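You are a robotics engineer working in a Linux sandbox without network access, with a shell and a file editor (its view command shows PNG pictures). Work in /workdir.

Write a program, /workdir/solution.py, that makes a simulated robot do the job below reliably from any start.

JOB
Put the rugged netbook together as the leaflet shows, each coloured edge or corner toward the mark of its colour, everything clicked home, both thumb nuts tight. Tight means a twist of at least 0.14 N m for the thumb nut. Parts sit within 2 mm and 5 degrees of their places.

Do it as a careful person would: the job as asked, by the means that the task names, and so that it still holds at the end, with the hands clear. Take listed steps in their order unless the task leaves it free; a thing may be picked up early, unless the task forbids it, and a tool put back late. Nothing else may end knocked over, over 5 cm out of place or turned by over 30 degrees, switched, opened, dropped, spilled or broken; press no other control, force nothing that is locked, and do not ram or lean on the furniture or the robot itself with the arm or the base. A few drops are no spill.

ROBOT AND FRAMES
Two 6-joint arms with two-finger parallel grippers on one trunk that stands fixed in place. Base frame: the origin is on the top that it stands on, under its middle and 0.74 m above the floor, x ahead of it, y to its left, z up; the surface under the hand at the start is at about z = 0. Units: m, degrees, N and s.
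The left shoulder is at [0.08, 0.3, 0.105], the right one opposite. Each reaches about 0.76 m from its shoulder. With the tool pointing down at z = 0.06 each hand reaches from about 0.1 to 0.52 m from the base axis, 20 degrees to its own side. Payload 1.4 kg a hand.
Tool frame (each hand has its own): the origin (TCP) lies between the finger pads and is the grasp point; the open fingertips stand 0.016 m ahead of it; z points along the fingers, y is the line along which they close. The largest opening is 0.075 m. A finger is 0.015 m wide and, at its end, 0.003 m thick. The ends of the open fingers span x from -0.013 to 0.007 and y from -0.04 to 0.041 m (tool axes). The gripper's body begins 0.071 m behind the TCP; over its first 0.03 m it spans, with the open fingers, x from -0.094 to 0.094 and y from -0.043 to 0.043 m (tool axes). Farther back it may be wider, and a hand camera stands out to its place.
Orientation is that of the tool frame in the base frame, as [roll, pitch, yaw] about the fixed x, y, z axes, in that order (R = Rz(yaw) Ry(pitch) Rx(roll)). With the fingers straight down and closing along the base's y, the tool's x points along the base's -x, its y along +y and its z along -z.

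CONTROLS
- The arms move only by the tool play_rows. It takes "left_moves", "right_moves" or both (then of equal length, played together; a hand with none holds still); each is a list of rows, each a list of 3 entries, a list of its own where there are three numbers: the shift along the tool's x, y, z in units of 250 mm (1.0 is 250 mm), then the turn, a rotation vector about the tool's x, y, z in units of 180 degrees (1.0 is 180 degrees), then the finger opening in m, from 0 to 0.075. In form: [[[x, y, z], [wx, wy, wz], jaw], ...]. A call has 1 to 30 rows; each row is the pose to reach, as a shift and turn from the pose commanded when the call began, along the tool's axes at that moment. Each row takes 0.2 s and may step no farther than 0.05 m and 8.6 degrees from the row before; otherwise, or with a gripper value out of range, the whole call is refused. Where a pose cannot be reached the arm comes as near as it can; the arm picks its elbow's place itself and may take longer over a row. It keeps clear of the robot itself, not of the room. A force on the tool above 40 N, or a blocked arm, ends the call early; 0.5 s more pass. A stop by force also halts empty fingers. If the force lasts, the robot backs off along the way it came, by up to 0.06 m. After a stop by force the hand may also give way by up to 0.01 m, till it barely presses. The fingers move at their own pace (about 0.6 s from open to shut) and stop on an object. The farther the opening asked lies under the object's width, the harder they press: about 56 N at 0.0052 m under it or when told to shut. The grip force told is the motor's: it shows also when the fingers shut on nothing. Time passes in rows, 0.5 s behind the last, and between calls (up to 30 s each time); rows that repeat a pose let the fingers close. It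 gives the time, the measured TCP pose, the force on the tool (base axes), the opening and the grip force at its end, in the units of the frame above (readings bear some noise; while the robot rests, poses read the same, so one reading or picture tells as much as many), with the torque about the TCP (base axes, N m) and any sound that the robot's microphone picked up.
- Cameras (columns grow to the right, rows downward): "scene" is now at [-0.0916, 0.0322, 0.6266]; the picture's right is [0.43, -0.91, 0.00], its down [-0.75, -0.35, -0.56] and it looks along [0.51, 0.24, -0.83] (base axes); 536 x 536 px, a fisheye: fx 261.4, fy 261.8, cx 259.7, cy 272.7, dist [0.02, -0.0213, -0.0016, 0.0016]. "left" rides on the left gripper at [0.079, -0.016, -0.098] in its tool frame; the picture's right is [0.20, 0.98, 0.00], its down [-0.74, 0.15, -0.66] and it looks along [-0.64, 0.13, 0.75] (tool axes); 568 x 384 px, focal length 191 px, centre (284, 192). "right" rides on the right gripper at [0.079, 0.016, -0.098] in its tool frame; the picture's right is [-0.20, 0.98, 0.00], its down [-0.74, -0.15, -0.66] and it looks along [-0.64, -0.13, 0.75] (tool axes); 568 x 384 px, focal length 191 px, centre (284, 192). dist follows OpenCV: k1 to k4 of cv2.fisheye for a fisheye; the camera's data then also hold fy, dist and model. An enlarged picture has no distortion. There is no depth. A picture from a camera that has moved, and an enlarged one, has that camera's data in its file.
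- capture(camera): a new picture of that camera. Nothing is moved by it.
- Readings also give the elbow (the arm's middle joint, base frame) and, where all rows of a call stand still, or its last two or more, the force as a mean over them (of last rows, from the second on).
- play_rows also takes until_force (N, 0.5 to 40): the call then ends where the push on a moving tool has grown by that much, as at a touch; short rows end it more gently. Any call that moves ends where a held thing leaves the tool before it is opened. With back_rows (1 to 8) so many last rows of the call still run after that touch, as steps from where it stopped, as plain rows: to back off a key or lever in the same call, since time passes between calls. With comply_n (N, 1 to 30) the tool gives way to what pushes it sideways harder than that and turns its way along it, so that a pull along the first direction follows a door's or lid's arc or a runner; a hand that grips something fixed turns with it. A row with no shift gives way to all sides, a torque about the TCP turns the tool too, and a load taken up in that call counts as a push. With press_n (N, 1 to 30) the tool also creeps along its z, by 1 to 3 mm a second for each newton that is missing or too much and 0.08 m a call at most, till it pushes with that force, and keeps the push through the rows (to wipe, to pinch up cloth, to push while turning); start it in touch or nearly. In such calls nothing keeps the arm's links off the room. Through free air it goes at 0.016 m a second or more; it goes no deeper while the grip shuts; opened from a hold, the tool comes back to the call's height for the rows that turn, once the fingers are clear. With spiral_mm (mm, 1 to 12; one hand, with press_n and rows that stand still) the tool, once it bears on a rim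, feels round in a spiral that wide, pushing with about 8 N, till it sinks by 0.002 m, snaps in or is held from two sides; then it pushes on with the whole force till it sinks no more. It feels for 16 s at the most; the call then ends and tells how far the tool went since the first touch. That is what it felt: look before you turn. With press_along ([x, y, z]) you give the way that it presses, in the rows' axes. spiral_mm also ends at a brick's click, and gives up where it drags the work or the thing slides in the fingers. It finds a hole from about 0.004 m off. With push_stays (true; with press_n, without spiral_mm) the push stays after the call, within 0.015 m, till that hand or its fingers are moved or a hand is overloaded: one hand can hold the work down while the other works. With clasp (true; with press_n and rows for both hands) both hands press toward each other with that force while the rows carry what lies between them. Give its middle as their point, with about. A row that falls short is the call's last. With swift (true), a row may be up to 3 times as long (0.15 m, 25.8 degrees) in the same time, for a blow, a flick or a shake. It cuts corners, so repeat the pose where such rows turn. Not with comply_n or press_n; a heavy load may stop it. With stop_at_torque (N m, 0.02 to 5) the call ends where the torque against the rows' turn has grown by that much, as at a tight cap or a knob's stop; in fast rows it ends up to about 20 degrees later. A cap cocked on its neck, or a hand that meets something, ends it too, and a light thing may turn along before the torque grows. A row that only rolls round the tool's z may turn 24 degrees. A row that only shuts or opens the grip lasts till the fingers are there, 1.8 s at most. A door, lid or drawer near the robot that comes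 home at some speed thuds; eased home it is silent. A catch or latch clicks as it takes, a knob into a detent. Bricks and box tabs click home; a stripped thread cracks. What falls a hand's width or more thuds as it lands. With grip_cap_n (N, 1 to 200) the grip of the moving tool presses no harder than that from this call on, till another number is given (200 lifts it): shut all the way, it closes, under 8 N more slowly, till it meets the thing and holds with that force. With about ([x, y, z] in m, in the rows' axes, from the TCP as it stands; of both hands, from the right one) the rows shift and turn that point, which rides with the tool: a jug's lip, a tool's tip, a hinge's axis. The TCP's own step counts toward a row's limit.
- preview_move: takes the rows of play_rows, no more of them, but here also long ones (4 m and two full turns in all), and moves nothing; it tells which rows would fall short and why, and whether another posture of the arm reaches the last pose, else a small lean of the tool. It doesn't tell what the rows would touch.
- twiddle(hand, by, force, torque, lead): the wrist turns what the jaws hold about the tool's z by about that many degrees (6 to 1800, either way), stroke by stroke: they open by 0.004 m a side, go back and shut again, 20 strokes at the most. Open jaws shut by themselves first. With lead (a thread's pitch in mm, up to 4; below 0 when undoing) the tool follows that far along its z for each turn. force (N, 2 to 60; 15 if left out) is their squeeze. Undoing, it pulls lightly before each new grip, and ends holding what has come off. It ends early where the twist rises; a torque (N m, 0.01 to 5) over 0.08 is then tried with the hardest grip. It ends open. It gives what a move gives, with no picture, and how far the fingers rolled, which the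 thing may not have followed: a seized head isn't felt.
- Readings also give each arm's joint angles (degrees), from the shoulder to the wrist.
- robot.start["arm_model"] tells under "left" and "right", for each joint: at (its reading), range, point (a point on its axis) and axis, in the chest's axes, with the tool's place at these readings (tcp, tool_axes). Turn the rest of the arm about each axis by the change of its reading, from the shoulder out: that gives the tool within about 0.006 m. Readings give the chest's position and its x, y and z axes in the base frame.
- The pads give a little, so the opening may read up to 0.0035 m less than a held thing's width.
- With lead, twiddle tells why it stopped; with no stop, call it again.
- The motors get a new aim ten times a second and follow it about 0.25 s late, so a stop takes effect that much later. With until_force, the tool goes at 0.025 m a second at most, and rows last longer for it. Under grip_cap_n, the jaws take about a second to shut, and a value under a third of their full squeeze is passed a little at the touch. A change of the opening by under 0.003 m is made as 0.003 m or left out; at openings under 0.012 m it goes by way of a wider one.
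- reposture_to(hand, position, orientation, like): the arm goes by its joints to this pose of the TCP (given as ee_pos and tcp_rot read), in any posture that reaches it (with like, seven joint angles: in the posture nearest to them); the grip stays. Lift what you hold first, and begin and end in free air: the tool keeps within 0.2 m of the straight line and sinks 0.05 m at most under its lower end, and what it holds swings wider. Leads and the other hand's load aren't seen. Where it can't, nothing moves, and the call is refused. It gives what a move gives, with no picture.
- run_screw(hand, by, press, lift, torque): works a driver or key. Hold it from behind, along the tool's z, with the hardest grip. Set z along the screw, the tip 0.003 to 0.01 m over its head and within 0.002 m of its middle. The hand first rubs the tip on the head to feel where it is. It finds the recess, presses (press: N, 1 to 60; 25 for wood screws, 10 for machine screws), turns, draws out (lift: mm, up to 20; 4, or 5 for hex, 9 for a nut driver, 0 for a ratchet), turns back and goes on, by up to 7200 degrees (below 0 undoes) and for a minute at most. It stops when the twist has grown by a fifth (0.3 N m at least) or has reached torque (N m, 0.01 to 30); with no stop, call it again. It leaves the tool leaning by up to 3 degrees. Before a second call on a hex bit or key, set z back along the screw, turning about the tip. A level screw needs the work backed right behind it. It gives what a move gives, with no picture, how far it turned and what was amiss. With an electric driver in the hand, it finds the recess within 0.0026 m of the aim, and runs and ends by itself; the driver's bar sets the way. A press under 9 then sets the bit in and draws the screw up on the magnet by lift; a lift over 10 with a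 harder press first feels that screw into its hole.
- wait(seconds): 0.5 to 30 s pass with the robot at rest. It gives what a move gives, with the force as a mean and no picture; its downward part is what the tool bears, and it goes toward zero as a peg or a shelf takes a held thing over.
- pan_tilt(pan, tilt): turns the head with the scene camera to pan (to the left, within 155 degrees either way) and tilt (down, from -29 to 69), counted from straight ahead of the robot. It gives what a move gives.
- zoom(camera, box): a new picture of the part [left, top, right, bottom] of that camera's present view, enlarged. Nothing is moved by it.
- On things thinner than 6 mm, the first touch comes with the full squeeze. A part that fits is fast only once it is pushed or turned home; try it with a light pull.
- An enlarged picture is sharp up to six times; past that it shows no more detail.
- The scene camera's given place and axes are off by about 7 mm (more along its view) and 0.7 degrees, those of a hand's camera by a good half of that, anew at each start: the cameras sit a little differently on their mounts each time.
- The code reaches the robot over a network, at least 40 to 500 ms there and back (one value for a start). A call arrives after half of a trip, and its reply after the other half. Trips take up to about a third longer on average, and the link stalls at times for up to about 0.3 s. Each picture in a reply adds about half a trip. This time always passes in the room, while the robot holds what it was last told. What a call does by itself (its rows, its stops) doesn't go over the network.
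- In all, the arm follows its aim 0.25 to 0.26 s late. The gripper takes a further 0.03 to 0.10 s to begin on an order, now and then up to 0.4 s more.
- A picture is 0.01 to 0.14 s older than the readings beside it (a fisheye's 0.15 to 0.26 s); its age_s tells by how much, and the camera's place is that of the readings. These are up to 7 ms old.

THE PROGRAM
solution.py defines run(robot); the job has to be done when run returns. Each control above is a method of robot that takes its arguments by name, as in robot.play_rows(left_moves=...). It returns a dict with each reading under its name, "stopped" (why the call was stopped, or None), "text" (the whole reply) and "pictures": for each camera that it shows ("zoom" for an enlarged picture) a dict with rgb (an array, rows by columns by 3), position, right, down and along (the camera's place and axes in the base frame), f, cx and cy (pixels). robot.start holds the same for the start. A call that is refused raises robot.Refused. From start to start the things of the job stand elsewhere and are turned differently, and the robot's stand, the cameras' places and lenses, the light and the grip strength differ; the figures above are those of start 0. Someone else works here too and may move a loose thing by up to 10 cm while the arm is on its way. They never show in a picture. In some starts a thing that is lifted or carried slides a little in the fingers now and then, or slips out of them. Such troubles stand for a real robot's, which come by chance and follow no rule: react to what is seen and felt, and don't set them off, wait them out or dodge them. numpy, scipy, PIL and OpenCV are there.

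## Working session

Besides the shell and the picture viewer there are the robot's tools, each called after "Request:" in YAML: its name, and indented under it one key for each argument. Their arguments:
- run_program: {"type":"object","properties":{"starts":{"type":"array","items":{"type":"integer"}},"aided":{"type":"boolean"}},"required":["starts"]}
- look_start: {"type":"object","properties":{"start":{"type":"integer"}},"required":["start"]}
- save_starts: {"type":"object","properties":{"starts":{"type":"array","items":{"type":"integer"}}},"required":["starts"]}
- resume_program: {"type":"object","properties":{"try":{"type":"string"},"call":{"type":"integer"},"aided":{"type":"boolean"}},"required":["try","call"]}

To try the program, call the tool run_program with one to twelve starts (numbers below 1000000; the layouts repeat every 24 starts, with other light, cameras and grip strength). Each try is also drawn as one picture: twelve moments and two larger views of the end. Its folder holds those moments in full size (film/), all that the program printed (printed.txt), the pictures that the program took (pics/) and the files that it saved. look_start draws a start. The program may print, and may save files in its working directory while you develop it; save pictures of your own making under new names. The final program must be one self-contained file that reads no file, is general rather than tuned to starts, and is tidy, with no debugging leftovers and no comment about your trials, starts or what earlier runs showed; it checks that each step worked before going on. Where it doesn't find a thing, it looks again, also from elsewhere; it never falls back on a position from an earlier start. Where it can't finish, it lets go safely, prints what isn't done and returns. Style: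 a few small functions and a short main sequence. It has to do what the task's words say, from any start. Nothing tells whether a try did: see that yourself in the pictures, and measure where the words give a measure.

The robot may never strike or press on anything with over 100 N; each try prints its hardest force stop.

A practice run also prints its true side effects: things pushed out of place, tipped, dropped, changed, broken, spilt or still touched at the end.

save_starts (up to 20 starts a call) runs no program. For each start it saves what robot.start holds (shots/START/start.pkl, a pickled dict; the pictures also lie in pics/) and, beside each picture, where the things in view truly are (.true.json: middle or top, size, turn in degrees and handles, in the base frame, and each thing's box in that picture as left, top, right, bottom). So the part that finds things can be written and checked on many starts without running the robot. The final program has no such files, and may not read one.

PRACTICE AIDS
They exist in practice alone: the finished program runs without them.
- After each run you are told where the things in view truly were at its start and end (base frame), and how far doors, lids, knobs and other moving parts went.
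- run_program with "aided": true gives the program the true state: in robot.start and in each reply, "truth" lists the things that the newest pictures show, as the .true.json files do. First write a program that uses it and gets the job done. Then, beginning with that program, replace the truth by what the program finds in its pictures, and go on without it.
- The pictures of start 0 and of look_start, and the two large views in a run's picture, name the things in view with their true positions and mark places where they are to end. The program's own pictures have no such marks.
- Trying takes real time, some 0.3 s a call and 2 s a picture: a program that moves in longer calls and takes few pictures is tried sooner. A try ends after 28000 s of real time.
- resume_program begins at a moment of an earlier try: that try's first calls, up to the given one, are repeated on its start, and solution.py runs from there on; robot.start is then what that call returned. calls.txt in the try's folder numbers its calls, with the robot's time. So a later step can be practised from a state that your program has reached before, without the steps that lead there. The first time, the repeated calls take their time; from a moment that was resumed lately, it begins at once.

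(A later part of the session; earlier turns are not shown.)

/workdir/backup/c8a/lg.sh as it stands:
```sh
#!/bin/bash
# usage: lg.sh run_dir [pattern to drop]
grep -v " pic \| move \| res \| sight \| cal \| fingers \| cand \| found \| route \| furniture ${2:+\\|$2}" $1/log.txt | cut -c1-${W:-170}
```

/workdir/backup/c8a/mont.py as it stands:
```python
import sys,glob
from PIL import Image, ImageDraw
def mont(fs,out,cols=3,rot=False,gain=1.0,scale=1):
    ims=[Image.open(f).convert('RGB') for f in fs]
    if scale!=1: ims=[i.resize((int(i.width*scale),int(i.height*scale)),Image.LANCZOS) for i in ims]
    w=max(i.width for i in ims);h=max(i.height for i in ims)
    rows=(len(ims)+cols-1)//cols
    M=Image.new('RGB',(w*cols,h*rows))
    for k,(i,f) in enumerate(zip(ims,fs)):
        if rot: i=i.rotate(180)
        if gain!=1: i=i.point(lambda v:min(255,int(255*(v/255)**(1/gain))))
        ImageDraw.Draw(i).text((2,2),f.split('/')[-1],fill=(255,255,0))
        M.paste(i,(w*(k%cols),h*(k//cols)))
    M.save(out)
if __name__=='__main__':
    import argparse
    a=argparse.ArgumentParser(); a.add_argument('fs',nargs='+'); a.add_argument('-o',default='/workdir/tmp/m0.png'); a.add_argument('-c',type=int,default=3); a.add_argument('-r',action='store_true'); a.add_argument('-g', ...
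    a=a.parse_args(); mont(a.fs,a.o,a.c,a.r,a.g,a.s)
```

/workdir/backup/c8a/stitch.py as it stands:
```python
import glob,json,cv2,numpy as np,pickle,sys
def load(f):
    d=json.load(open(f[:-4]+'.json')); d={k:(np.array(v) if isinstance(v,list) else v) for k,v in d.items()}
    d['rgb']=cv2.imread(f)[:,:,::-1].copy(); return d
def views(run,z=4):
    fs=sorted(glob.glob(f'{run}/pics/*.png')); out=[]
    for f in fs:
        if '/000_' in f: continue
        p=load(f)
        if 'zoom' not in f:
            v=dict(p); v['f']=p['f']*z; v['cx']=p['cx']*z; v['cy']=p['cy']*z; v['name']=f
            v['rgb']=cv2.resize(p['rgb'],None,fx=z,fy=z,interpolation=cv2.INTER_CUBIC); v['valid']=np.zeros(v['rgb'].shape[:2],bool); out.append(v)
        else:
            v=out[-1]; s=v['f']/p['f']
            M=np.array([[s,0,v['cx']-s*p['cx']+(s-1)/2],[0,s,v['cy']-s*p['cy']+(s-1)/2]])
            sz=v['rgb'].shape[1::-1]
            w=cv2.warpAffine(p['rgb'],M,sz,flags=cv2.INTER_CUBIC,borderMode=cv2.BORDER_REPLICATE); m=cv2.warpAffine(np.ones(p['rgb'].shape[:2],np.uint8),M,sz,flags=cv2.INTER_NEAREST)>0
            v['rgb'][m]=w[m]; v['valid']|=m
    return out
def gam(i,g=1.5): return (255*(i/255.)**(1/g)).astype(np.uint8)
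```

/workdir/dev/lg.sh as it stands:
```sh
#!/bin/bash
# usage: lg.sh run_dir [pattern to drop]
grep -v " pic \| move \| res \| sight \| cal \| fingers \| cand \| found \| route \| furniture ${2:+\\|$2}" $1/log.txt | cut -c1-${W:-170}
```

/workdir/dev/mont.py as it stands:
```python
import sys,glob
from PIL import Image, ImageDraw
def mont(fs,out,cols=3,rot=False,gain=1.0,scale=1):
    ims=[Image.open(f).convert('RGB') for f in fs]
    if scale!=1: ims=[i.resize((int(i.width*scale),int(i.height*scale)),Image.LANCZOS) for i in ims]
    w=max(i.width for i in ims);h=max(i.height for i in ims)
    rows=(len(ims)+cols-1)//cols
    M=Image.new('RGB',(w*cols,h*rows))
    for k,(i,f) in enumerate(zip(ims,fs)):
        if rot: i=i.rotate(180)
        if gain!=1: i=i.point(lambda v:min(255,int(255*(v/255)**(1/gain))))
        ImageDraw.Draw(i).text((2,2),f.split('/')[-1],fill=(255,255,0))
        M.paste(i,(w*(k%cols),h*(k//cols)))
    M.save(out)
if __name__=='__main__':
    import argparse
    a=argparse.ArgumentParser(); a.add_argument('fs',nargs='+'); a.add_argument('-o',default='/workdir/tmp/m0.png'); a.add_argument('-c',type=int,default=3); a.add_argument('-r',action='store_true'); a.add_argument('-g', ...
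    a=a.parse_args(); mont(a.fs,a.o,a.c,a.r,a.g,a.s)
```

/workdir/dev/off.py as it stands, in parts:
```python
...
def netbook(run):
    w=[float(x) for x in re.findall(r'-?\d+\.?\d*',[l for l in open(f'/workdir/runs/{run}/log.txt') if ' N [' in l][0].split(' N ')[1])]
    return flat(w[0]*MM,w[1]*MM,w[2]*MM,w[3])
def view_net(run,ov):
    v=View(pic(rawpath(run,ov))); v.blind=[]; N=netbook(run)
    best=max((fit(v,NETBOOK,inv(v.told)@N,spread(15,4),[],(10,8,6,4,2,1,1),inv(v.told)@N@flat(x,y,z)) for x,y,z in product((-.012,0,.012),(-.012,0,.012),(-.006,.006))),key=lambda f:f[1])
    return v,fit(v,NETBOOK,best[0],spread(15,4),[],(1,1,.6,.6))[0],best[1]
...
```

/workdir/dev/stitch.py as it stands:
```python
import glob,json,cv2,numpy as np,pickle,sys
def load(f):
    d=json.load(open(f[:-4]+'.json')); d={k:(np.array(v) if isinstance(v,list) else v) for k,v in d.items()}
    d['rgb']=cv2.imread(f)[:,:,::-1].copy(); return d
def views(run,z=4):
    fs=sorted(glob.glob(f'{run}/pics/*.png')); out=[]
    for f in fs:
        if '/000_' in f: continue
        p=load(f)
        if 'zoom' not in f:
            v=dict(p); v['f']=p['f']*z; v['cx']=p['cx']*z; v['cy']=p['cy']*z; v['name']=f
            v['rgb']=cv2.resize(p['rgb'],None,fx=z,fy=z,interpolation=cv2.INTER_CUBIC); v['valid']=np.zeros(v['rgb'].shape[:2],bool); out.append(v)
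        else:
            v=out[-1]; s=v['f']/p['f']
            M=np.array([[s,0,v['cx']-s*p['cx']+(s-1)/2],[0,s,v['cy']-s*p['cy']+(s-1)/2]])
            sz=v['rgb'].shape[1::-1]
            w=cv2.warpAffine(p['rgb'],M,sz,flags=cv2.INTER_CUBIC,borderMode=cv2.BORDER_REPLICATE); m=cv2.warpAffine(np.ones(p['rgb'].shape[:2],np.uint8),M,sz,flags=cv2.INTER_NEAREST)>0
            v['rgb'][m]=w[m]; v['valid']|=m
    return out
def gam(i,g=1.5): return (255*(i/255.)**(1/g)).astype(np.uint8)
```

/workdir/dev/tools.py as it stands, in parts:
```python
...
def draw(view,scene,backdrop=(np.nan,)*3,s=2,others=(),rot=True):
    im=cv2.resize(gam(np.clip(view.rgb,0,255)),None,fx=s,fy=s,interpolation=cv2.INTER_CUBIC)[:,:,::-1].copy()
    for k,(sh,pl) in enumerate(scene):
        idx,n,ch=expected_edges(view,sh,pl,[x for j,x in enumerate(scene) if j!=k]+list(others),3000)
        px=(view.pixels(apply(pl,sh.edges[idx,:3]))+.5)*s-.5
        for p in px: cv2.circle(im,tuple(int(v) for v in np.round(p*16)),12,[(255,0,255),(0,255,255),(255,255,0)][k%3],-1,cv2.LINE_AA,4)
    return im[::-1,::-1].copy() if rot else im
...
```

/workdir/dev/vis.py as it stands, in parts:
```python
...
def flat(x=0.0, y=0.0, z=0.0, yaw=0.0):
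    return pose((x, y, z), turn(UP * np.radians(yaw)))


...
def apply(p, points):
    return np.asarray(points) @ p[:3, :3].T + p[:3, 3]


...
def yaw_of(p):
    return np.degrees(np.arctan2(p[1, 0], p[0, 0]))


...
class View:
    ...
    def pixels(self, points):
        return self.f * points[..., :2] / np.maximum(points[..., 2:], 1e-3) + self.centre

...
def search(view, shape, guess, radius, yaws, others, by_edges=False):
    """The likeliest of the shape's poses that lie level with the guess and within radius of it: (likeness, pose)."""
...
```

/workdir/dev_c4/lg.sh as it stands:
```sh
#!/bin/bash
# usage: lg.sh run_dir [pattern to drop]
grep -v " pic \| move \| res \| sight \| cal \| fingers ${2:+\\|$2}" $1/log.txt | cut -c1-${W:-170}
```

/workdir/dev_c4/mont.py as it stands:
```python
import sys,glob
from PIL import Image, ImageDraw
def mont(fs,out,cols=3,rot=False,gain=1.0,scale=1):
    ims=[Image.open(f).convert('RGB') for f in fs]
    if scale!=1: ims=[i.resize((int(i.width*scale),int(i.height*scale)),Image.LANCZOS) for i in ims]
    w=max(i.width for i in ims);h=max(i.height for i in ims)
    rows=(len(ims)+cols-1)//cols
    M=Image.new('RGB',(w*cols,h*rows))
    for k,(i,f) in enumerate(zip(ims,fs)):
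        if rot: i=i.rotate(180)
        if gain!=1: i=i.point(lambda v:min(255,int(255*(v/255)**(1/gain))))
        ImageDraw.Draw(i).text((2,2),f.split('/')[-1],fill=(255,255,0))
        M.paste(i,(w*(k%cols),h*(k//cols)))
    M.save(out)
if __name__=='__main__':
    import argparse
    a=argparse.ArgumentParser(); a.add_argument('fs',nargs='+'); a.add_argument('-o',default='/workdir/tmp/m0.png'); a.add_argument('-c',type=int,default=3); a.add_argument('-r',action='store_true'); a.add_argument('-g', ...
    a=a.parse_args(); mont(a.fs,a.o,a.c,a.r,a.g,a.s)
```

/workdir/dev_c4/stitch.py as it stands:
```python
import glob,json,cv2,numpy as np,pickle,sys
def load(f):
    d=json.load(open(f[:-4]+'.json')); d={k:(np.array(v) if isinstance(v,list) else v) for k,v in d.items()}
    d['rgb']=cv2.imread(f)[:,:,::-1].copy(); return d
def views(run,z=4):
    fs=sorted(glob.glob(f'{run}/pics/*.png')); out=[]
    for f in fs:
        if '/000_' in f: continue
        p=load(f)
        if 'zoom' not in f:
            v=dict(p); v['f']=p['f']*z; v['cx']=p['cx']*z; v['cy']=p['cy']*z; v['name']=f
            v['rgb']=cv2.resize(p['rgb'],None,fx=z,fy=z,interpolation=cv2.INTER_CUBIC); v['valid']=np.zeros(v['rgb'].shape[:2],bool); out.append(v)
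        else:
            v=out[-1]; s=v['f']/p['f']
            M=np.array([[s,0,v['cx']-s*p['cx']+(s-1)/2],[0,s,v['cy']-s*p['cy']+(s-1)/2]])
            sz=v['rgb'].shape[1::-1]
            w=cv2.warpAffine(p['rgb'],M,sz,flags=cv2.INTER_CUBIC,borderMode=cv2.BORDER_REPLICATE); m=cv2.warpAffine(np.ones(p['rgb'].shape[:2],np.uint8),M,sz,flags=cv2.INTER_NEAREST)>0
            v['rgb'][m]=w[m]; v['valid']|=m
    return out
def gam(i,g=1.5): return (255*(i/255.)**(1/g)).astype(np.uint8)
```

View /workdir/tmp/m0.png

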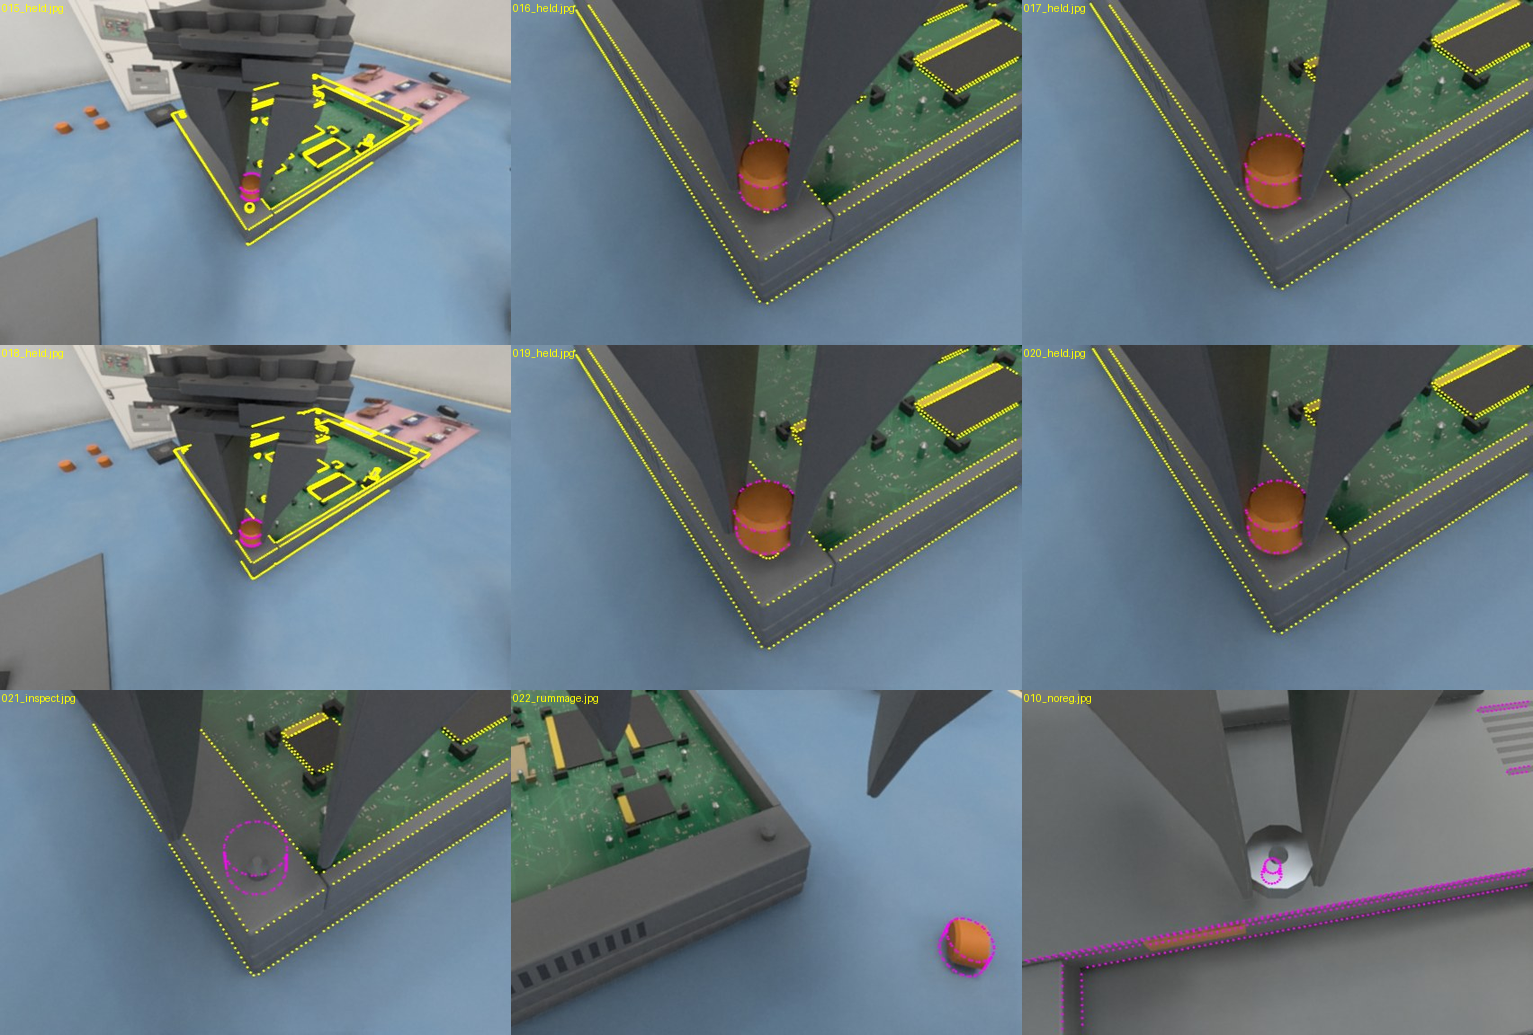

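```bash
cd /workdir && F=" align \| search \| direct \| TW \| sweep \|^TRUTH\| misfit \| register "; grep " PUSHED \| CHECK \| SEATED \|snap" runs/023_start18/log.txt | cut -c1-110; echo; W=150 dev/lg.sh runs/023_start8 "$F" | awk '/=====/{p=1} p' | grep -v "regauge\| pressed \| push \| askew " | head -120
```

```text
250/344 SEATED 0 0.56 0.69 7.00
260/355 CHECK fan 0.12 -0.21 0.23 True
279/375 PUSHED 0.18 [-0.23 -0.72 -0.02 -0.17 -0.12  0.24] False
282/380 CHECK fan 0.07 -0.46 0.29 True
405/511 SEATED 0 0.51 0.30 4.70
410/517 CHECK inlet 0.70 -0.59 1.81 True
419/524 PUSHED 0.59 [-2.   -1.08 -0.28  0.14  0.25 -0.41] False
423/529 CHECK inlet 0.80 -0.69 2.45 True
475/588 SEATED 0 0.60 6.18 12.80
480/597 CHECK battery 0.91 10.55 3.04 False
493/609 PUSHED 4.17 [ 0.98 -0.13  3.97  0.93 -0.59 -0.27] False
497/614 CHECK battery 1.41 6.18 2.70 True
507.7 REPLY {'heard': 'snap'}
509/625 PUSHED 3.05 [-0.07 -1.01 -0.71  0.2   0.18 -0.32] True

116/232 ===== fan left 50.00 strain 1.92 2.39 lean 5.00
166/267 locate fan 0.99 [-0.36  0.48 -2.77 -0.    0.04 -0.26] [484.45 280.22  -2.77]
166 TRUE fan [484. 280.   6.] -77.0 tilt 0 [0.0, 0.011] mine [484.4 280.2  -2.8]
179/278 gripped [-0.07 -1.64  0.98  0.09 -0.2  -0.21] 48.80 50.00 54.70
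186 TRUE fan [304. 229.  56.] -90.0 tilt 1 [0.05, 0.062] mine [305.5 229.2  50.9]
191 TRUE fan [308. 227.  41.] -90.0 tilt 1 [0.035, 0.047] mine [309.4 227.6  35.6]
199/309 touch 3.22 depth 7.00
200/311 sunk 0.49
200 TRUE fan [308. 228.  30.] -90.0 tilt 3 [0.023, 0.037] mine [308.4 227.9  24. ]
200/312 SEATED 0 0.20 1.09 7.00
204/318 inspect fan 0.86 [-0.03  0.64 -0.56  0.35 -0.38 -0.34]
204 TRUE fan [308. 228.  29.] -90.0 tilt 0 [0.023, 0.034] mine [308.9 228.   22.9]
204/318 CHECK fan 0.73 -0.42 0.52 True
219/335 PUSHED 0.37 [-0.57 -0.32  0.26  0.68 -0.77 -0.19] False
222/339 inspect fan 0.86 [-0.    0.02 -0.1   0.05 -0.14 -0.01]
222 TRUE fan [308. 228.  29.] -90.0 tilt 0 [0.023, 0.034] mine [308.9 228.   22.8]
222/339 CHECK fan 0.75 -0.49 0.66 True
222/339 DONE fan True
222/340 ===== processor left 35.00 strain 1.48 3.10 lean 0.00
229/347 locate processor 0.95 [ 1.23 -3.24  1.88 -0.21  0.08  0.4 ] [215.78 -69.59  13.88]
229 TRUE processor [214. -66.  14.] -6.0 tilt 0 [0.012, 0.015] mine [215.8 -69.6  13.9]
237/354 gripped [-0.32 -0.51 -0.84  0.17  0.22 -0.21] 33.80 35.00 54.90
247 TRUE processor [330. 167.  49.] -90.0 tilt 2 [0.047, 0.052] mine [330.6 167.2  48.6]
252 TRUE processor [334. 167.  34.] -90.0 tilt 1 [0.032, 0.036] mine [334.2 166.7  32.6]
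263/401 touch 2.13 depth 2.20
266/406 eased 2.94
266 TRUE processor [333. 166.  30.] -90.0 tilt 2 [0.028, 0.033] mine [333.3 166.1  28.7]
266/407 SEATED 0 1.02 2.79 2.20
269/415 inspect processor 0.81 [ 0.02  0.04  0.26  0.81 -0.26 -0.05]
269 TRUE processor [334. 166.  27.] -90.0 tilt 0 [0.025, 0.028] mine [334.3 166.1  25.8]
269/415 CHECK processor 0.06 0.39 0.85 True
279/424 PUSHED 0.07 [ 0.86 -1.91  0.37 -0.28  0.07 -0.14] False
283/431 inspect processor 0.83 [-0.03 -0.02 -0.02  0.18 -0.04  0.09]
283 TRUE processor [334. 166.  27.] -90.0 tilt 0 [0.025, 0.028] mine [334.3 166.1  25.7]
283/431 CHECK processor 0.03 0.40 1.03 True
283/431 DONE processor True
283/432 ===== heat sink left 60.40 strain 1.88 3.78 lean 5.00
293/441 locate heat sink 0.77 [ 2.87 -2.2   4.42  1.75  2.6  -0.59] [342.42 -89.94   7.42]
293 TRUE heat sink [ 363. -122.    8.] 106.0 tilt 3 [0.0, 0.017] mine [342.4 -89.9   7.4]
296/445 locate heat sink 0.75 [-0.5  -1.    1.94  0.59 -0.51 -0.4 ] [343.56 -90.03   9.34]
296 TRUE heat sink [ 363. -122.    8.] 106.0 tilt 3 [0.0, 0.017] mine [343.6 -90.    9.3]
307/455 gripped [ 0.22  0.38 -1.11 -0.13  0.03 -0.08] 58.80 60.40 54.60
314.8 REPLY {'stopped': 'stopped in row 22 (left hand): the held thing left the tool; the commanded pose is now the measured one', 'stopped in row 22 
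316/465 MISHAP the left arm was stopped: stopped in row 22 (left hand): the held thing left the tool; the commanded pose is now the measured one
330/481 netbook [-0.03  0.1   0.    0.    0.    0.  ]
341/499 rummage heat sink 0 0.37 0.76 0.74 [307.39 -48.    -0.52] 168.09 5.89
341/514 rummage heat sink 0.01 0.42 0.67 0.53 [293.38 -47.95   8.79] 177.05 1.82
341/530 rummage heat sink 0.03 0.43 0.68 0.60 [269.08  -3.31  29.02] 163.90 1.88
341/547 rummage heat sink 0.04 0.40 0.63 0.39 [252.81  11.25  38.5 ] 165.33 1.30
341/547 RUMMAGED heat sink 1.13 [307.39 -48.    -0.52] 168.09 5.89
341 TRUE heat sink [336. -31.   6.] 168.0 tilt 6 [-0.006, 0.018] mine [307.4 -48.   -0.5]
341/548 ===== heat sink left 40.20 strain 2.39 3.14 lean 0.00
377/571 locate heat sink 0.90 [ 8.79 -4.53  5.45  0.42  0.75  0.4 ] [299.65 -41.23   4.12]
377 TRUE heat sink [336. -31.   6.] 168.0 tilt 6 [-0.006, 0.018] mine [299.6 -41.2   4.1]
379/574 locate heat sink 0.88 [-0.19  1.06  0.39  0.1   0.06  0.  ] [299.61 -42.26   4.63]
379 TRUE heat sink [336. -31.   6.] 168.0 tilt 6 [-0.006, 0.018] mine [299.6 -42.3   4.6]
399/602 gripped [ 1.15 -4.38 -0.45 -0.65 -0.28 -0.01] 39.00 40.20 54.80
410 TRUE heat sink [316. 203.  59.] -90.0 tilt 1 [0.053, 0.066] mine [332.2 165.8  58. ]
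416 TRUE heat sink [319. 204.  45.] -90.0 tilt 1 [0.039, 0.051] mine [335.4 167.4  44. ]
433/648 touch 5.68 depth 8.40
434/651 sunk -0.02
434 TRUE heat sink [318. 203.  32.] -90.0 tilt 2 [0.024, 0.039] mine [334.2 166.2  30.6]
434/653 SEATED 0 0.24 1.42 8.40
439/659 inspect heat sink 0.92 [-0.16 -0.06 -0.54  0.16 -0.1   0.49]
439 TRUE heat sink [318. 203.  29.] -89.0 tilt 0 [0.023, 0.034] mine [334.2 166.3  28. ]
439/660 CHECK heat sink 0.29 -0.49 0.19 True
448/669 PUSHED -1.10 [ 0.81  0.26 -0.69  0.02  0.03  0.44] False
451/673 inspect heat sink 0.88 [ 0.   -0.16 -0.2   0.2   0.11  0.2 ]
451 TRUE heat sink [318. 203.  29.] -90.0 tilt 0 [0.023, 0.034] mine [334.1 166.3  27.8]
451/673 CHECK heat sink 0.44 -0.65 0.37 True
451/673 DONE heat sink True
451/679 ===== clip right 10.80 strain 2.34 1.59 lean 5.00
474/698 locate clip 0.86 [-7.85 -2.32 -3.85  0.05 -0.09  0.32] [ 201.69 -253.      8.15]
474 TRUE clip [ 209. -252.   14.] -36.0 tilt 0 [0.012, 0.015] mine [ 201.7 -253.     8.1]
476/700 locate clip 0.86 [ 0.51  0.3  -1.35  0.06 -0.25  0.72] [ 202.23 -252.75    6.8 ]
476 TRUE clip [ 209. -252.   14.] -36.0 tilt 0 [0.012, 0.015] mine [ 202.2 -252.8    6.8]
489/710 gripped [-1.45 -0.77 -0.6  -0.27  0.46 -0.09] 10.00 10.80 55.50
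512/751 laid [-0.66  1.26  4.6   0.4   1.47  0.27]
515/755 ===== clip left 10.80 strain 1.45 2.44 lean 0.00
533/771 locate clip 1.00 [3.19 0.25 4.25 0.05 0.07 0.73] [119.    -3.41   4.25]
533 TRUE clip [118.   1.   2.] 60.0 tilt 0 [0.0, 0.003] mine [119.   -3.4   4.2]
545/780 gripped [-1.22 -1.4   0.23 -0.24  0.24 -0.23] 9.60 10.80 55.30
553 TRUE clip [334. 168.  56.] 90.0 tilt 1 [0.053, 0.058] mine [334.1 168.5  56.8]
556 TRUE clip [334. 165.  40.] 90.0 tilt 2 [0.038, 0.043] mine [333.6 165.8  41.2]
568/821 touch 0.15 depth 1.90
568 TRUE clip [334. 166.  36.] 90.0 tilt 1 [0.034, 0.039] mine [333.5 167.   37.2]
568/823 SEATED 0 1.20 1.31 1.90
571 TRUE clip [332. 167.  46.] 90.0 tilt 2 [0.044, 0.049] mine [331.6 168.3  47.7]
575 TRUE clip [333. 166.  42.] 90.0 tilt 2 [0.039, 0.044] mine [332.6 166.9  43.2]
579 TRUE clip [335. 164.  41.] 90.0 tilt 3 [0.038, 0.045] mine [334.3 165.5  43.1]
593/867 touch 3.66 depth 1.90
596/873 wiggled 3.66
599/877 eased 4.47
599 TRUE clip [335. 164.  39.] 89.0 tilt 1 [0.037, 0.041] mine [334.1 165.4  40.6]
599/878 SEATED 1 0.77 5.07 1.90
601 TRUE clip [334. 165.  49.] 89.0 tilt 1 [0.047, 0.051] mine [333.1 166.3  51.7]
606 TRUE clip [334. 165.  41.] 89.0 tilt 2 [0.038, 0.044] mine [333.4 166.6  43.4]
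617/909 touch 3.18 depth 0.90
620/915 wiggled 3.07
623/920 eased 3.89
623 TRUE clip [335. 165.  39.] 90.0 tilt 0 [0.037, 0.041] mine [334.4 166.1  41. ]
623/921 SEATED 2 0.10 4.52 0.90
626 TRUE clip [334. 165.  50.] 90.0 tilt 1 [0.048, 0.051] mine [332.8 166.9  51.8]
630 TRUE clip [334. 164.  41.] 89.0 tilt 2 [0.038, 0.044] mine [333.5 166.1  43.4]
645/957 touch 2.97 depth 0.90
648/963 wiggled 2.96
651/968 eased 3.77
651 TRUE clip [335. 164.  39.] 89.0 tilt 0 [0.037, 0.041] mine [334.2 165.5  41. ]
651/970 SEATED 3 0.66 4.55 0.90
654 TRUE clip [333. 165.  49.] 89.0 tilt 1 [0.047, 0.051] mine [331.8 167.1  52.1]
657 TRUE clip [334. 164.  41.] 89.0 tilt 3 [0.038, 0.044] mine [332.8 165.6  43.1]
662 TRUE clip [335. 165.  41.] 90.0 tilt 3 [0.038, 0.044] mine [334.1 166.4  43.2]
677/1015 touch 2.86 depth 0.40
681/1021 wiggled 2.95
683/1026 eased 3.56
683 TRUE clip [336. 164.  39.] 90.0 tilt 0 [0.037, 0.041] mine [334.7 165.7  41.2]
683/1027 SEATED 4 0.63 4.28 0.40
686 TRUE clip [334. 165.  50.] 90.0 tilt 0 [0.049, 0.052] mine [332.5 167.1  53.2]
689 TRUE clip [335. 163.  42.] 89.0 tilt 3 [0.038, 0.045] mine [333.1 165.5  44.1]
705/1064 touch 2.46 depth -0.10
```

```bash
cd /workdir && grep -A1 " TRUE clip" runs/023_start8/log.txt | grep -c pic; grep -B1 " TRUE clip" runs/023_start8/log.txt | grep " pic " | head -12 | tr '\n' ';'; F=" align \| search \| direct \| TW \| sweep \|^TRUTH\| misfit \| register "; W=150 dev/lg.sh runs/023_start8 "$F" | awk '/MISHAP the clip doesn/{p=1} p' | head -50; python dev/mont.py runs/023_start8/ov/02[2-9]_*.jpg runs/023_start8/ov/030_*.jpg -s 0.9 && echo ok
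```

```text
19
553/794 pic 26 held;556/801 pic 27 held;568/823 pic 28 held;571/830 pic 29 held;575/837 pic 30 held;579/844 pic 31 held;599/878 pic 32 held;601/883 pic 33 held;606/891 pic 34 held;623/921 pic 35 held;626/927 pic 36 held;630/934 pic 37 held;711/1074 MISHAP the clip doesn't go into its seat
729/1100 laid [-1.22 -1.4   3.02 -0.35  1.94 -0.19]
742/1115 netbook [-0.14  0.14  0.    0.    0.    0.01]
742/1116 ===== clip left 10.80 strain 1.42 2.44 lean 0.00
759/1131 locate clip 1.00 [ 20.52 -71.27  -2.26   0.12   0.03  10.09] [188.6   19.52   1.99]
759 TRUE clip [188.  21.   2.] 70.0 tilt 0 [0.0, 0.003] mine [188.6  19.5   2. ]
759/1132 ===== clip left 65.80 strain 1.58 2.51 lean 0.00
772/1145 locate clip 0.88 [ 0.3   1.6   0.77  0.06 -0.03 -0.69] [190.23  19.53   2.76]
772 TRUE clip [188.  21.   2.] 70.0 tilt 0 [0.0, 0.003] mine [190.2  19.5   2.8]
772/1146 ===== clip left 65.80 strain 1.59 2.51 lean 0.00
781/1155 locate clip 0.89 [-0.25  0.56 -0.63 -0.07  0.03 -0.14] [189.72  19.19   2.13]
781 TRUE clip [188.  21.   2.] 70.0 tilt 0 [0.0, 0.003] mine [189.7  19.2   2.1]
781/1156 ===== clip left 65.80 strain 2.59 2.51 lean 0.00
789/1166 locate clip 0.88 [ 0.29 -0.22 -0.15 -0.04  0.01  0.1 ] [189.89  19.51   1.98]
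789 TRUE clip [188.  21.   2.] 70.0 tilt 0 [0.0, 0.003] mine [189.9  19.5   2. ]
789/1167 ===== clip left 65.80 strain 2.59 2.51 lean 0.00
797/1176 locate clip 0.88 [ 0.35 -0.42  0.6   0.07 -0.04 -0.15] [189.53  19.09   2.58]
797 TRUE clip [188.  21.   2.] 70.0 tilt 0 [0.0, 0.003] mine [189.5  19.1   2.6]
797/1177 ===== clip left 65.80 strain 3.59 2.51 lean 0.00
806/1186 locate clip 0.89 [-0.03 -0.1  -0.23 -0.07  0.01  0.11] [189.64  19.08   2.34]
806 TRUE clip [188.  21.   2.] 70.0 tilt 0 [0.0, 0.003] mine [189.6  19.1   2.3]
806/1187 ===== clip left 65.80 strain 3.59 2.51 lean 0.00
814/1196 locate clip 0.87 [ 0.09  0.04  0.32  0.08 -0.04 -0.29] [189.69  19.     2.67]
814 TRUE clip [188.  21.   2.] 70.0 tilt 0 [0.0, 0.003] mine [189.7  19.    2.7]
814/1197 ===== clip left 65.80 strain 4.59 2.51 lean 0.00
823/1205 locate clip 0.85 [ 0.07 -0.41  0.06 -0.02  0.01  0.05] [190.09  19.14   2.73]
823 TRUE clip [188.  21.   2.] 70.0 tilt 0 [0.0, 0.003] mine [190.1  19.1   2.7]
823/1205 MISHAP the clip gets no nearer to its seat
838/1222 netbook [-0.14  0.12  0.    0.    0.    0.01]
838/1223 ===== clip left 65.80 strain 4.59 2.51 lean 0.00
861/1242 locate clip 0.88 [-0.04  0.23  0.51  0.05 -0.02  0.23] [190.3   19.23   3.24]
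861 TRUE clip [188.  21.   2.] 70.0 tilt 0 [0.0, 0.003] mine [190.3  19.2   3.2]
861/1243 ===== clip left 65.80 strain 5.58 2.51 lean 0.00
869/1253 locate clip 0.88 [-0.09  0.05  0.13  0.06 -0.02  0.08] [190.33  19.33   3.37]
869 TRUE clip [188.  21.   2.] 70.0 tilt 0 [0.0, 0.003] mine [190.3  19.3   3.4]
869/1254 ===== clip left 65.80 strain 5.58 2.51 lean 0.00
878/1264 locate clip 0.89 [-0.13  0.02  0.35 -0.04  0.02 -0.08] [190.33  19.2    3.72]
878 TRUE clip [188.  21.   2.] 70.0 tilt 0 [0.0, 0.003] mine [190.3  19.2   3.7]
878/1265 ===== clip left 65.80 strain 6.58 2.51 lean 0.00
887/1275 locate clip 0.90 [-0.21  0.41 -0.65 -0.07  0.02 -0.14] [189.97  18.92   3.07]
887 TRUE clip [188.  21.   2.] 70.0 tilt 0 [0.0, 0.003] mine [190.   18.9   3.1]
887/1276 ===== clip left 65.80 strain 6.58 2.51 lean 0.00
895/1285 locate clip 0.91 [-0.07  0.2   0.23  0.04 -0.01  0.  ] [190.15  19.02   3.3 ]
895 TRUE clip [188.  21.   2.] 70.0 tilt 0 [0.0, 0.003] mine [190.2  19.    3.3]
895/1286 ===== clip left 65.80 strain 7.58 2.51 lean 0.00
904/1295 locate clip 0.88 [ 0.15 -0.06 -0.23 -0.07  0.02  0.14] [190.18  19.18   3.07]
904 TRUE clip [188.  21.   2.] 70.0 tilt 0 [0.0, 0.003] mine [190.2  19.2   3.1]
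904/1296 ===== clip left 65.80 strain 7.58 2.51 lean 0.00
912/1305 locate clip 0.87 [ 0.18 -0.2  -0.15  0.06 -0.02  0.02] [190.02  18.96   2.93]
912 TRUE clip [188.  21.   2.] 70.0 tilt 0 [0.0, 0.003] mine [190.   19.    2.9]
ok
```

View /workdir/tmp/m0.png

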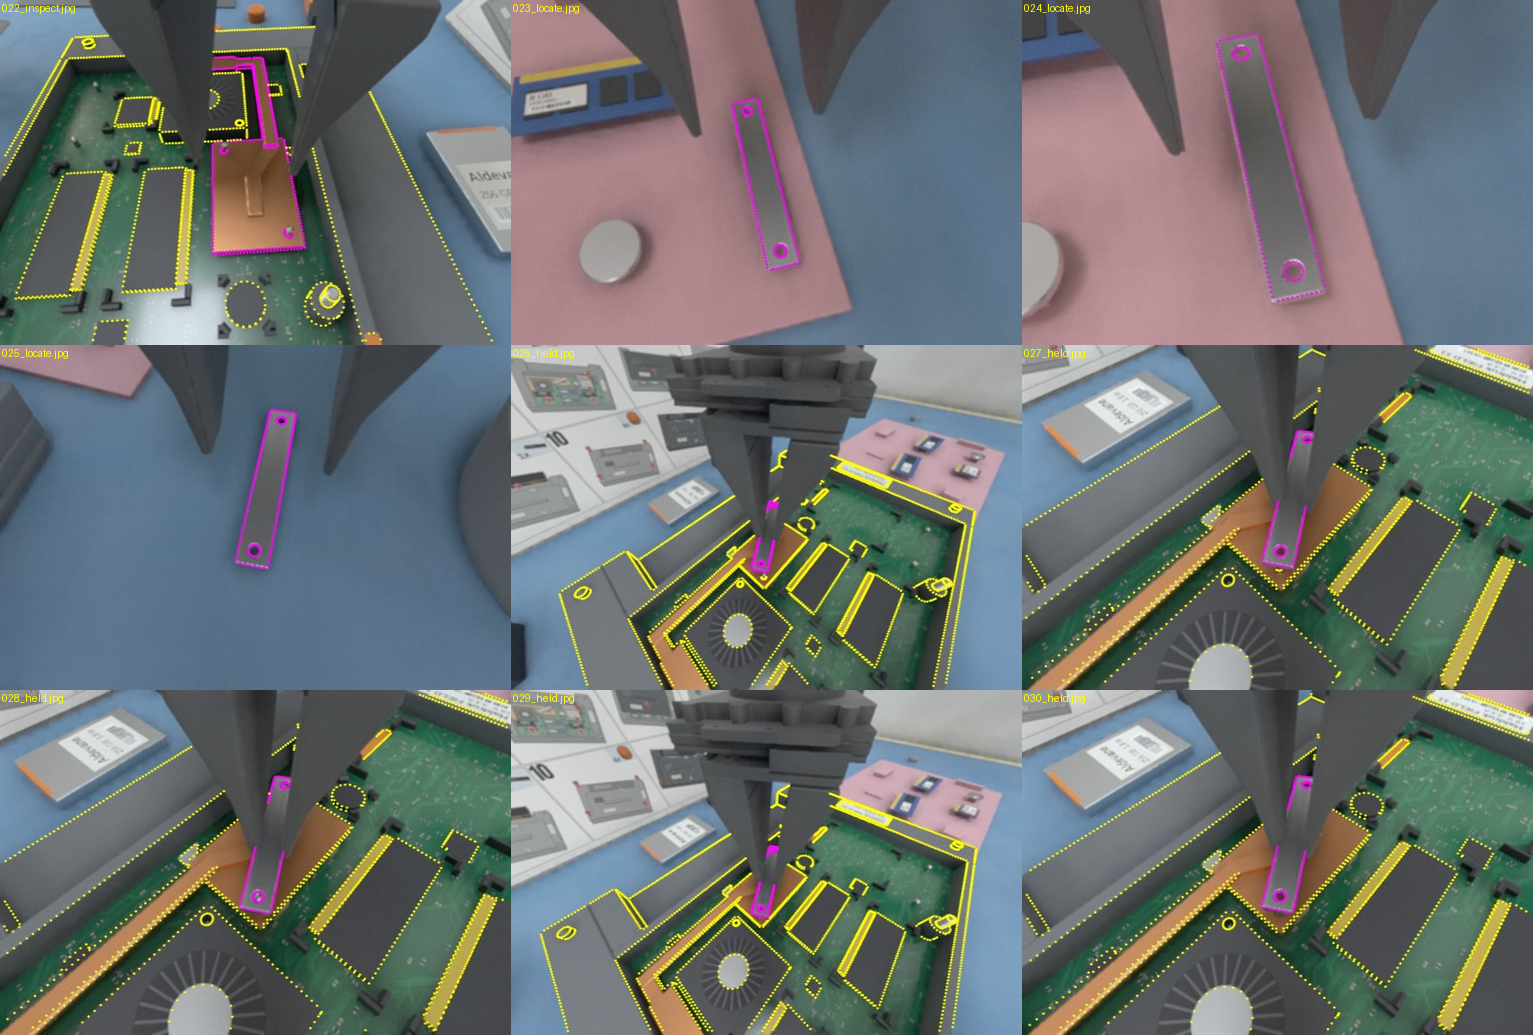

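```bash
cd /workdir && cat > dev/an_bias.py <<'E'
import re,sys,glob,numpy as np,collections
H={'fan':11,'processor':3.2,'heat sink':1,'clip':2.6,'coin cell':3.2,'wireless card':3.3,'memory':3.9,'speaker':12,'inlet':12,'disk':8.6,'cover':12,'nut':9,'battery':20,'foot':13}
D=collections.defaultdict(lambda:collections.defaultdict(list))
for run in sys.argv[1:]:
    last=''
    for l in open(run+'/log.txt'):
        m=re.match(r'\d+ TRUE ([a-z ]+) \[(.*?)\] (\S+) tilt (\d+) \[(.*), (.*)\] mine \[(.*)\]',l)
        if m:
            c=np.array(m[2].split(),float); me=np.array(m[7].split(),float)
            mid=(c[2]+(float(m[5])+float(m[6]))*500)/2
            if last in('regauge','inspect') and int(m[4])<5 and np.linalg.norm(c[:2]-me[:2])<50: D[m[1]][run[-9:].strip('_0/'),last[0]].append(me[2]+H[m[1]]/2-mid)
        else:
            w=l.split()
            if len(w)>1 and w[1] in('regauge','inspect','locate','RUMMAGED'): last=w[1]
for k,d in D.items(): print(k,' '.join('%s%s:%.1f(%d)'%(r[0].split('start')[-1],r[1],np.median(v),len(v)) for r,v in d.items()))
E
python dev/an_bias.py runs/022_start* runs/023_start*
```

```text
speaker r:0.1(3) i:-0.2(2)
inlet r:-0.4(6) i:1.0(1) 1r:-0.6(9) 1i:-1.8(4) 18r:-1.2(3) 18i:-0.4(2) 18r:-0.4(3) 18i:-0.3(2) 6r:-0.1(3) 6i:0.9(2)
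disk r:0.4(3) i:0.0(2)
cover r:2.8(3) i:1.8(3) 1r:2.9(3) 1i:2.3(2)
battery r:-0.1(2) 18r:-0.6(2) 8r:-0.3(5) 1r:1.5(1) 1i:0.8(1) 18r:-1.0(3) 18i:-0.4(2) 6r:-1.3(3) 6i:-1.5(1)
foot r:-1.1(3) i:-1.2(2)
fan 1r:-0.3(3) 1i:-0.4(1) 18r:0.1(3) 18i:-0.2(2) 8r:0.1(3) 8i:-0.4(2)
processor 1r:0.2(6) 1i:0.4(1) 18r:0.2(3) 18i:0.2(1) 8r:0.5(3) 8i:0.5(2) 8r:0.2(3) 8i:0.6(2)
heat sink 1r:-1.2(3) 1i:-0.8(1) 18r:0.2(4) 18i:-0.6(1) 8r:-0.3(3) 8i:0.3(2) 8r:-0.6(3) 8i:-0.3(2)
coin cell 1r:0.8(3) 1i:1.5(3)
wireless card 1r:0.3(6) 1i:1.7(4)
memory 1r:1.5(3) 1i:2.6(3)
clip 18r:-2.2(9) 8r:-0.2(13) 8i:3.4(3) 8r:3.4(20)
nut 1r:-1.8(3)
```

```bash
cd /workdir && sed -n 17,63p dev/tools.py; for r in 022_start0 022_start1 022_start8 022_start18 023_start1 023_start8 023_start6 023_start18; do echo $r $(grep -A2 " inspect " runs/$r/log.txt | awk '/ inspect [a-z]/{k=$3} / pic /{if($4=="inspect") printf "%s:%s ",k,$3}'); done
```

```text
        def shape_for(arg):
            if arg not in cache:
                bl=(lambda p:build(p)) if arg is None else (lambda p:build(p,arg))
                sh=Shape(bl(p),spacing); dP=[]
                for k in names:
                    for eps in (1e-4,-1e-4):
                        s2=Shape(bl({**p,k:p[k]+eps}),spacing)
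                        if len(s2.edges)==len(sh.edges) and np.abs(s2.edges[:,:3]-sh.edges[:,:3]).max()<1e-5: break
                    else: raise Exception(k)
                    dP.append((s2.edges[:,:3]-sh.edges[:,:3])/eps)
                cache[arg]=sh,np.array(dP)
            return cache[arg]
        J=[];O=[];W=[];S=[]
        for di,(views,place,others,_) in enumerate(data):
            for v in views:
                sh,dP=shape_for(getattr(v,'arg',None))
                idx,nr,ch=expected_edges(v,sh,place,others,backdrop,2500)
                if len(idx)<2: continue
                pts=sh.edges[idx,:3]; seen=apply(place,pts); span=max(2,int(round(reach*MM*v.f/np.median(seen[:,2]))))
                o,w=edge_candidates(v,v.pixels(seen),nr,ch,span); sl=edge_slopes(v,place,pts,nr)
                j=np.zeros((len(idx),N)); j[:,:n]=np.einsum('kij,ij->ik',dP[:,idx],sl[:,:3])
                if free_pose is not None: j[:,n+6*di:n+6*di+6]=sl
                J.append(j);O.append(o);W.append(w);S.append(np.full(len(idx),span))
        J,O,W,S=map(np.concatenate,(J,O,W,S))
        sg=np.array([sig.get(k,3.) if isinstance(sig,dict) else sig for k in names])
        prior=np.diag(np.r_[sg**-2.,np.tile(free_pose**-2.,len(data)) if free_pose is not None else []])
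        back=np.r_[[p0[k]-p[k] for k in names],np.concatenate([between(d[1],d[3]) for d in data]) if free_pose is not None else []]
        step=np.zeros(N)
        for width in np.geomspace(.6,.15,8):
            m=O-(J@step)[:,None]; sc=np.maximum(width*S,.8)[:,None]; b=W/(1+(m/sc)**2)**2; pk=b.argmax(1)[:,None]
            w=np.take_along_axis(b,pk,1)[:,0]/(4*sc[:,0]**2); H=prior+(J.T*w)@J
            step=np.linalg.solve(H,prior@back+J.T@(w*np.take_along_axis(O,pk,1)[:,0]))
        for i,k in enumerate(names): p[k]+=step[i]
        if free_pose is not None:
            for di,d in enumerate(data): d[1]=nudge(d[1],step[n+6*di:n+6*di+6])
    sd=np.sqrt(np.diag(np.linalg.inv(H)))
    if not quiet: print(' '.join(f'{k}={p[k]:.2f}'+('' if sd[i]<.15 else f'(±{sd[i]:.1f})') for i,k in enumerate(names)),'| share %.2f n %d'%(np.mean(((np.abs(m)<1.3)&(W>.1)).any(1)),len(W)))
    return p
def groups(run):
    """pictures of a run, grouped by camera pose"""
    out=[]
    for f in sorted(glob.glob(f'{run}/pics/*.png')):
        if '/000_' in f or 'scene' in f: continue
        p=load(f); v=View(p); v.name=f
        if 'zoom' in f and out and np.abs(out[-1][0].told-v.told).max()<2e-3: out[-1].append(v)
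        else: out.append([v])
    return out
022_start0 speaker:16 speaker:17 inlet:25 inlet:26 inlet:27 inlet:28 disk:34 disk:35 cover:40 cover:41 cover:42 battery:50 battery:51 battery:52 foot:57 foot:58
022_start1 fan:6 processor:14 heat:19 coin:25 coin:26 coin:27 wireless:36 wireless:37 wireless:38 wireless:39 memory:44 memory:45 memory:46 inlet:52 inlet:53 inlet:54 inlet:55
022_start8 processor:28 processor:29 heat:39 heat:40 clip:59 clip:60 clip:61
022_start18 processor:5 heat:16 inlet:35 inlet:36 inlet:37 battery:42 battery:43 battery:44
023_start1 cover:6 cover:7 battery:21
023_start8 fan:5 fan:6 processor:11 processor:12 heat:21 heat:22
023_start6 battery:6 inlet:12 inlet:13 foot:21 foot:27
023_start18 fan:5 fan:6 inlet:12 inlet:13 battery:18 battery:19
```

```bash
cd /workdir && cat > dev/t_clip.py <<'E'
from off import *
def collect(run,kind):
    out=[]; L=open(f'/workdir/runs/{run}/log.txt').readlines(); N=netbook(run)
    for i,l in enumerate(L):
        m=re.match(r'\d+ TRUE '+kind+r' \[(.*?)\] (\S+) tilt (\d+) \[(.*), (.*)\] mine \[(.*)\]',l)
        if not m: continue
        p=re.search(r' pic (\d+) (held|inspect)',L[i-1] if ' held' in L[i-1] else L[i+1])
        if not p or int(m[3])>3: continue
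        c=np.array(m[1].split(),float); me=np.array(m[6].split(),float); mid=(c[2]+(float(m[4])+float(m[5]))*500)/2
        v,net,sh=view_net(run,int(p[1]))
        if v.f<250 or sh<.5 or np.linalg.norm(c[:2]-me[:2])>30: continue
        out.append((run,int(p[1]),p[2],v,net,inv(N)@flat(*me*MM,float(m[2])+yaw_of(N)+90+(30.26 if kind=='clip' else 0)),mid))
    return out
if __name__=='__main__':
    D=collect('022_start8','clip')+collect('022_start18','clip')+collect('023_start8','clip')[:8]
    pickle.dump(D,open('/workdir/tmp/clip.pkl','wb'))
    ims=[]
    for run,ov,tag,v,net,P,mid in D[::2][:9]:
        c=v.pixels(apply(net@P,[0,0,0.])); ims.append(cv2.resize(draw(v,[],s=1,rot=False)[max(0,int(c[1])-130):,max(0,int(c[0])-170):][:260,:340][::-1,::-1],(510,390),interpolation=cv2.INTER_CUBIC)); print(run,ov,tag,round(v.f))
    ims+=[ims[0]*0]*(9-len(ims)); cv2.imwrite('/workdir/tmp/m0.png',np.vstack([np.hstack(ims[k:k+3]) for k in (0,3,6)]))
E
python dev/t_clip.py
```

```text
022_start8 44 held 364
022_start8 48 held 361
022_start8 50 held 357
022_start8 53 held 357
022_start8 58 held 369
022_start8 60 inspect 416
022_start18 19 held 364
022_start18 23 held 363
022_start18 26 held 362
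```

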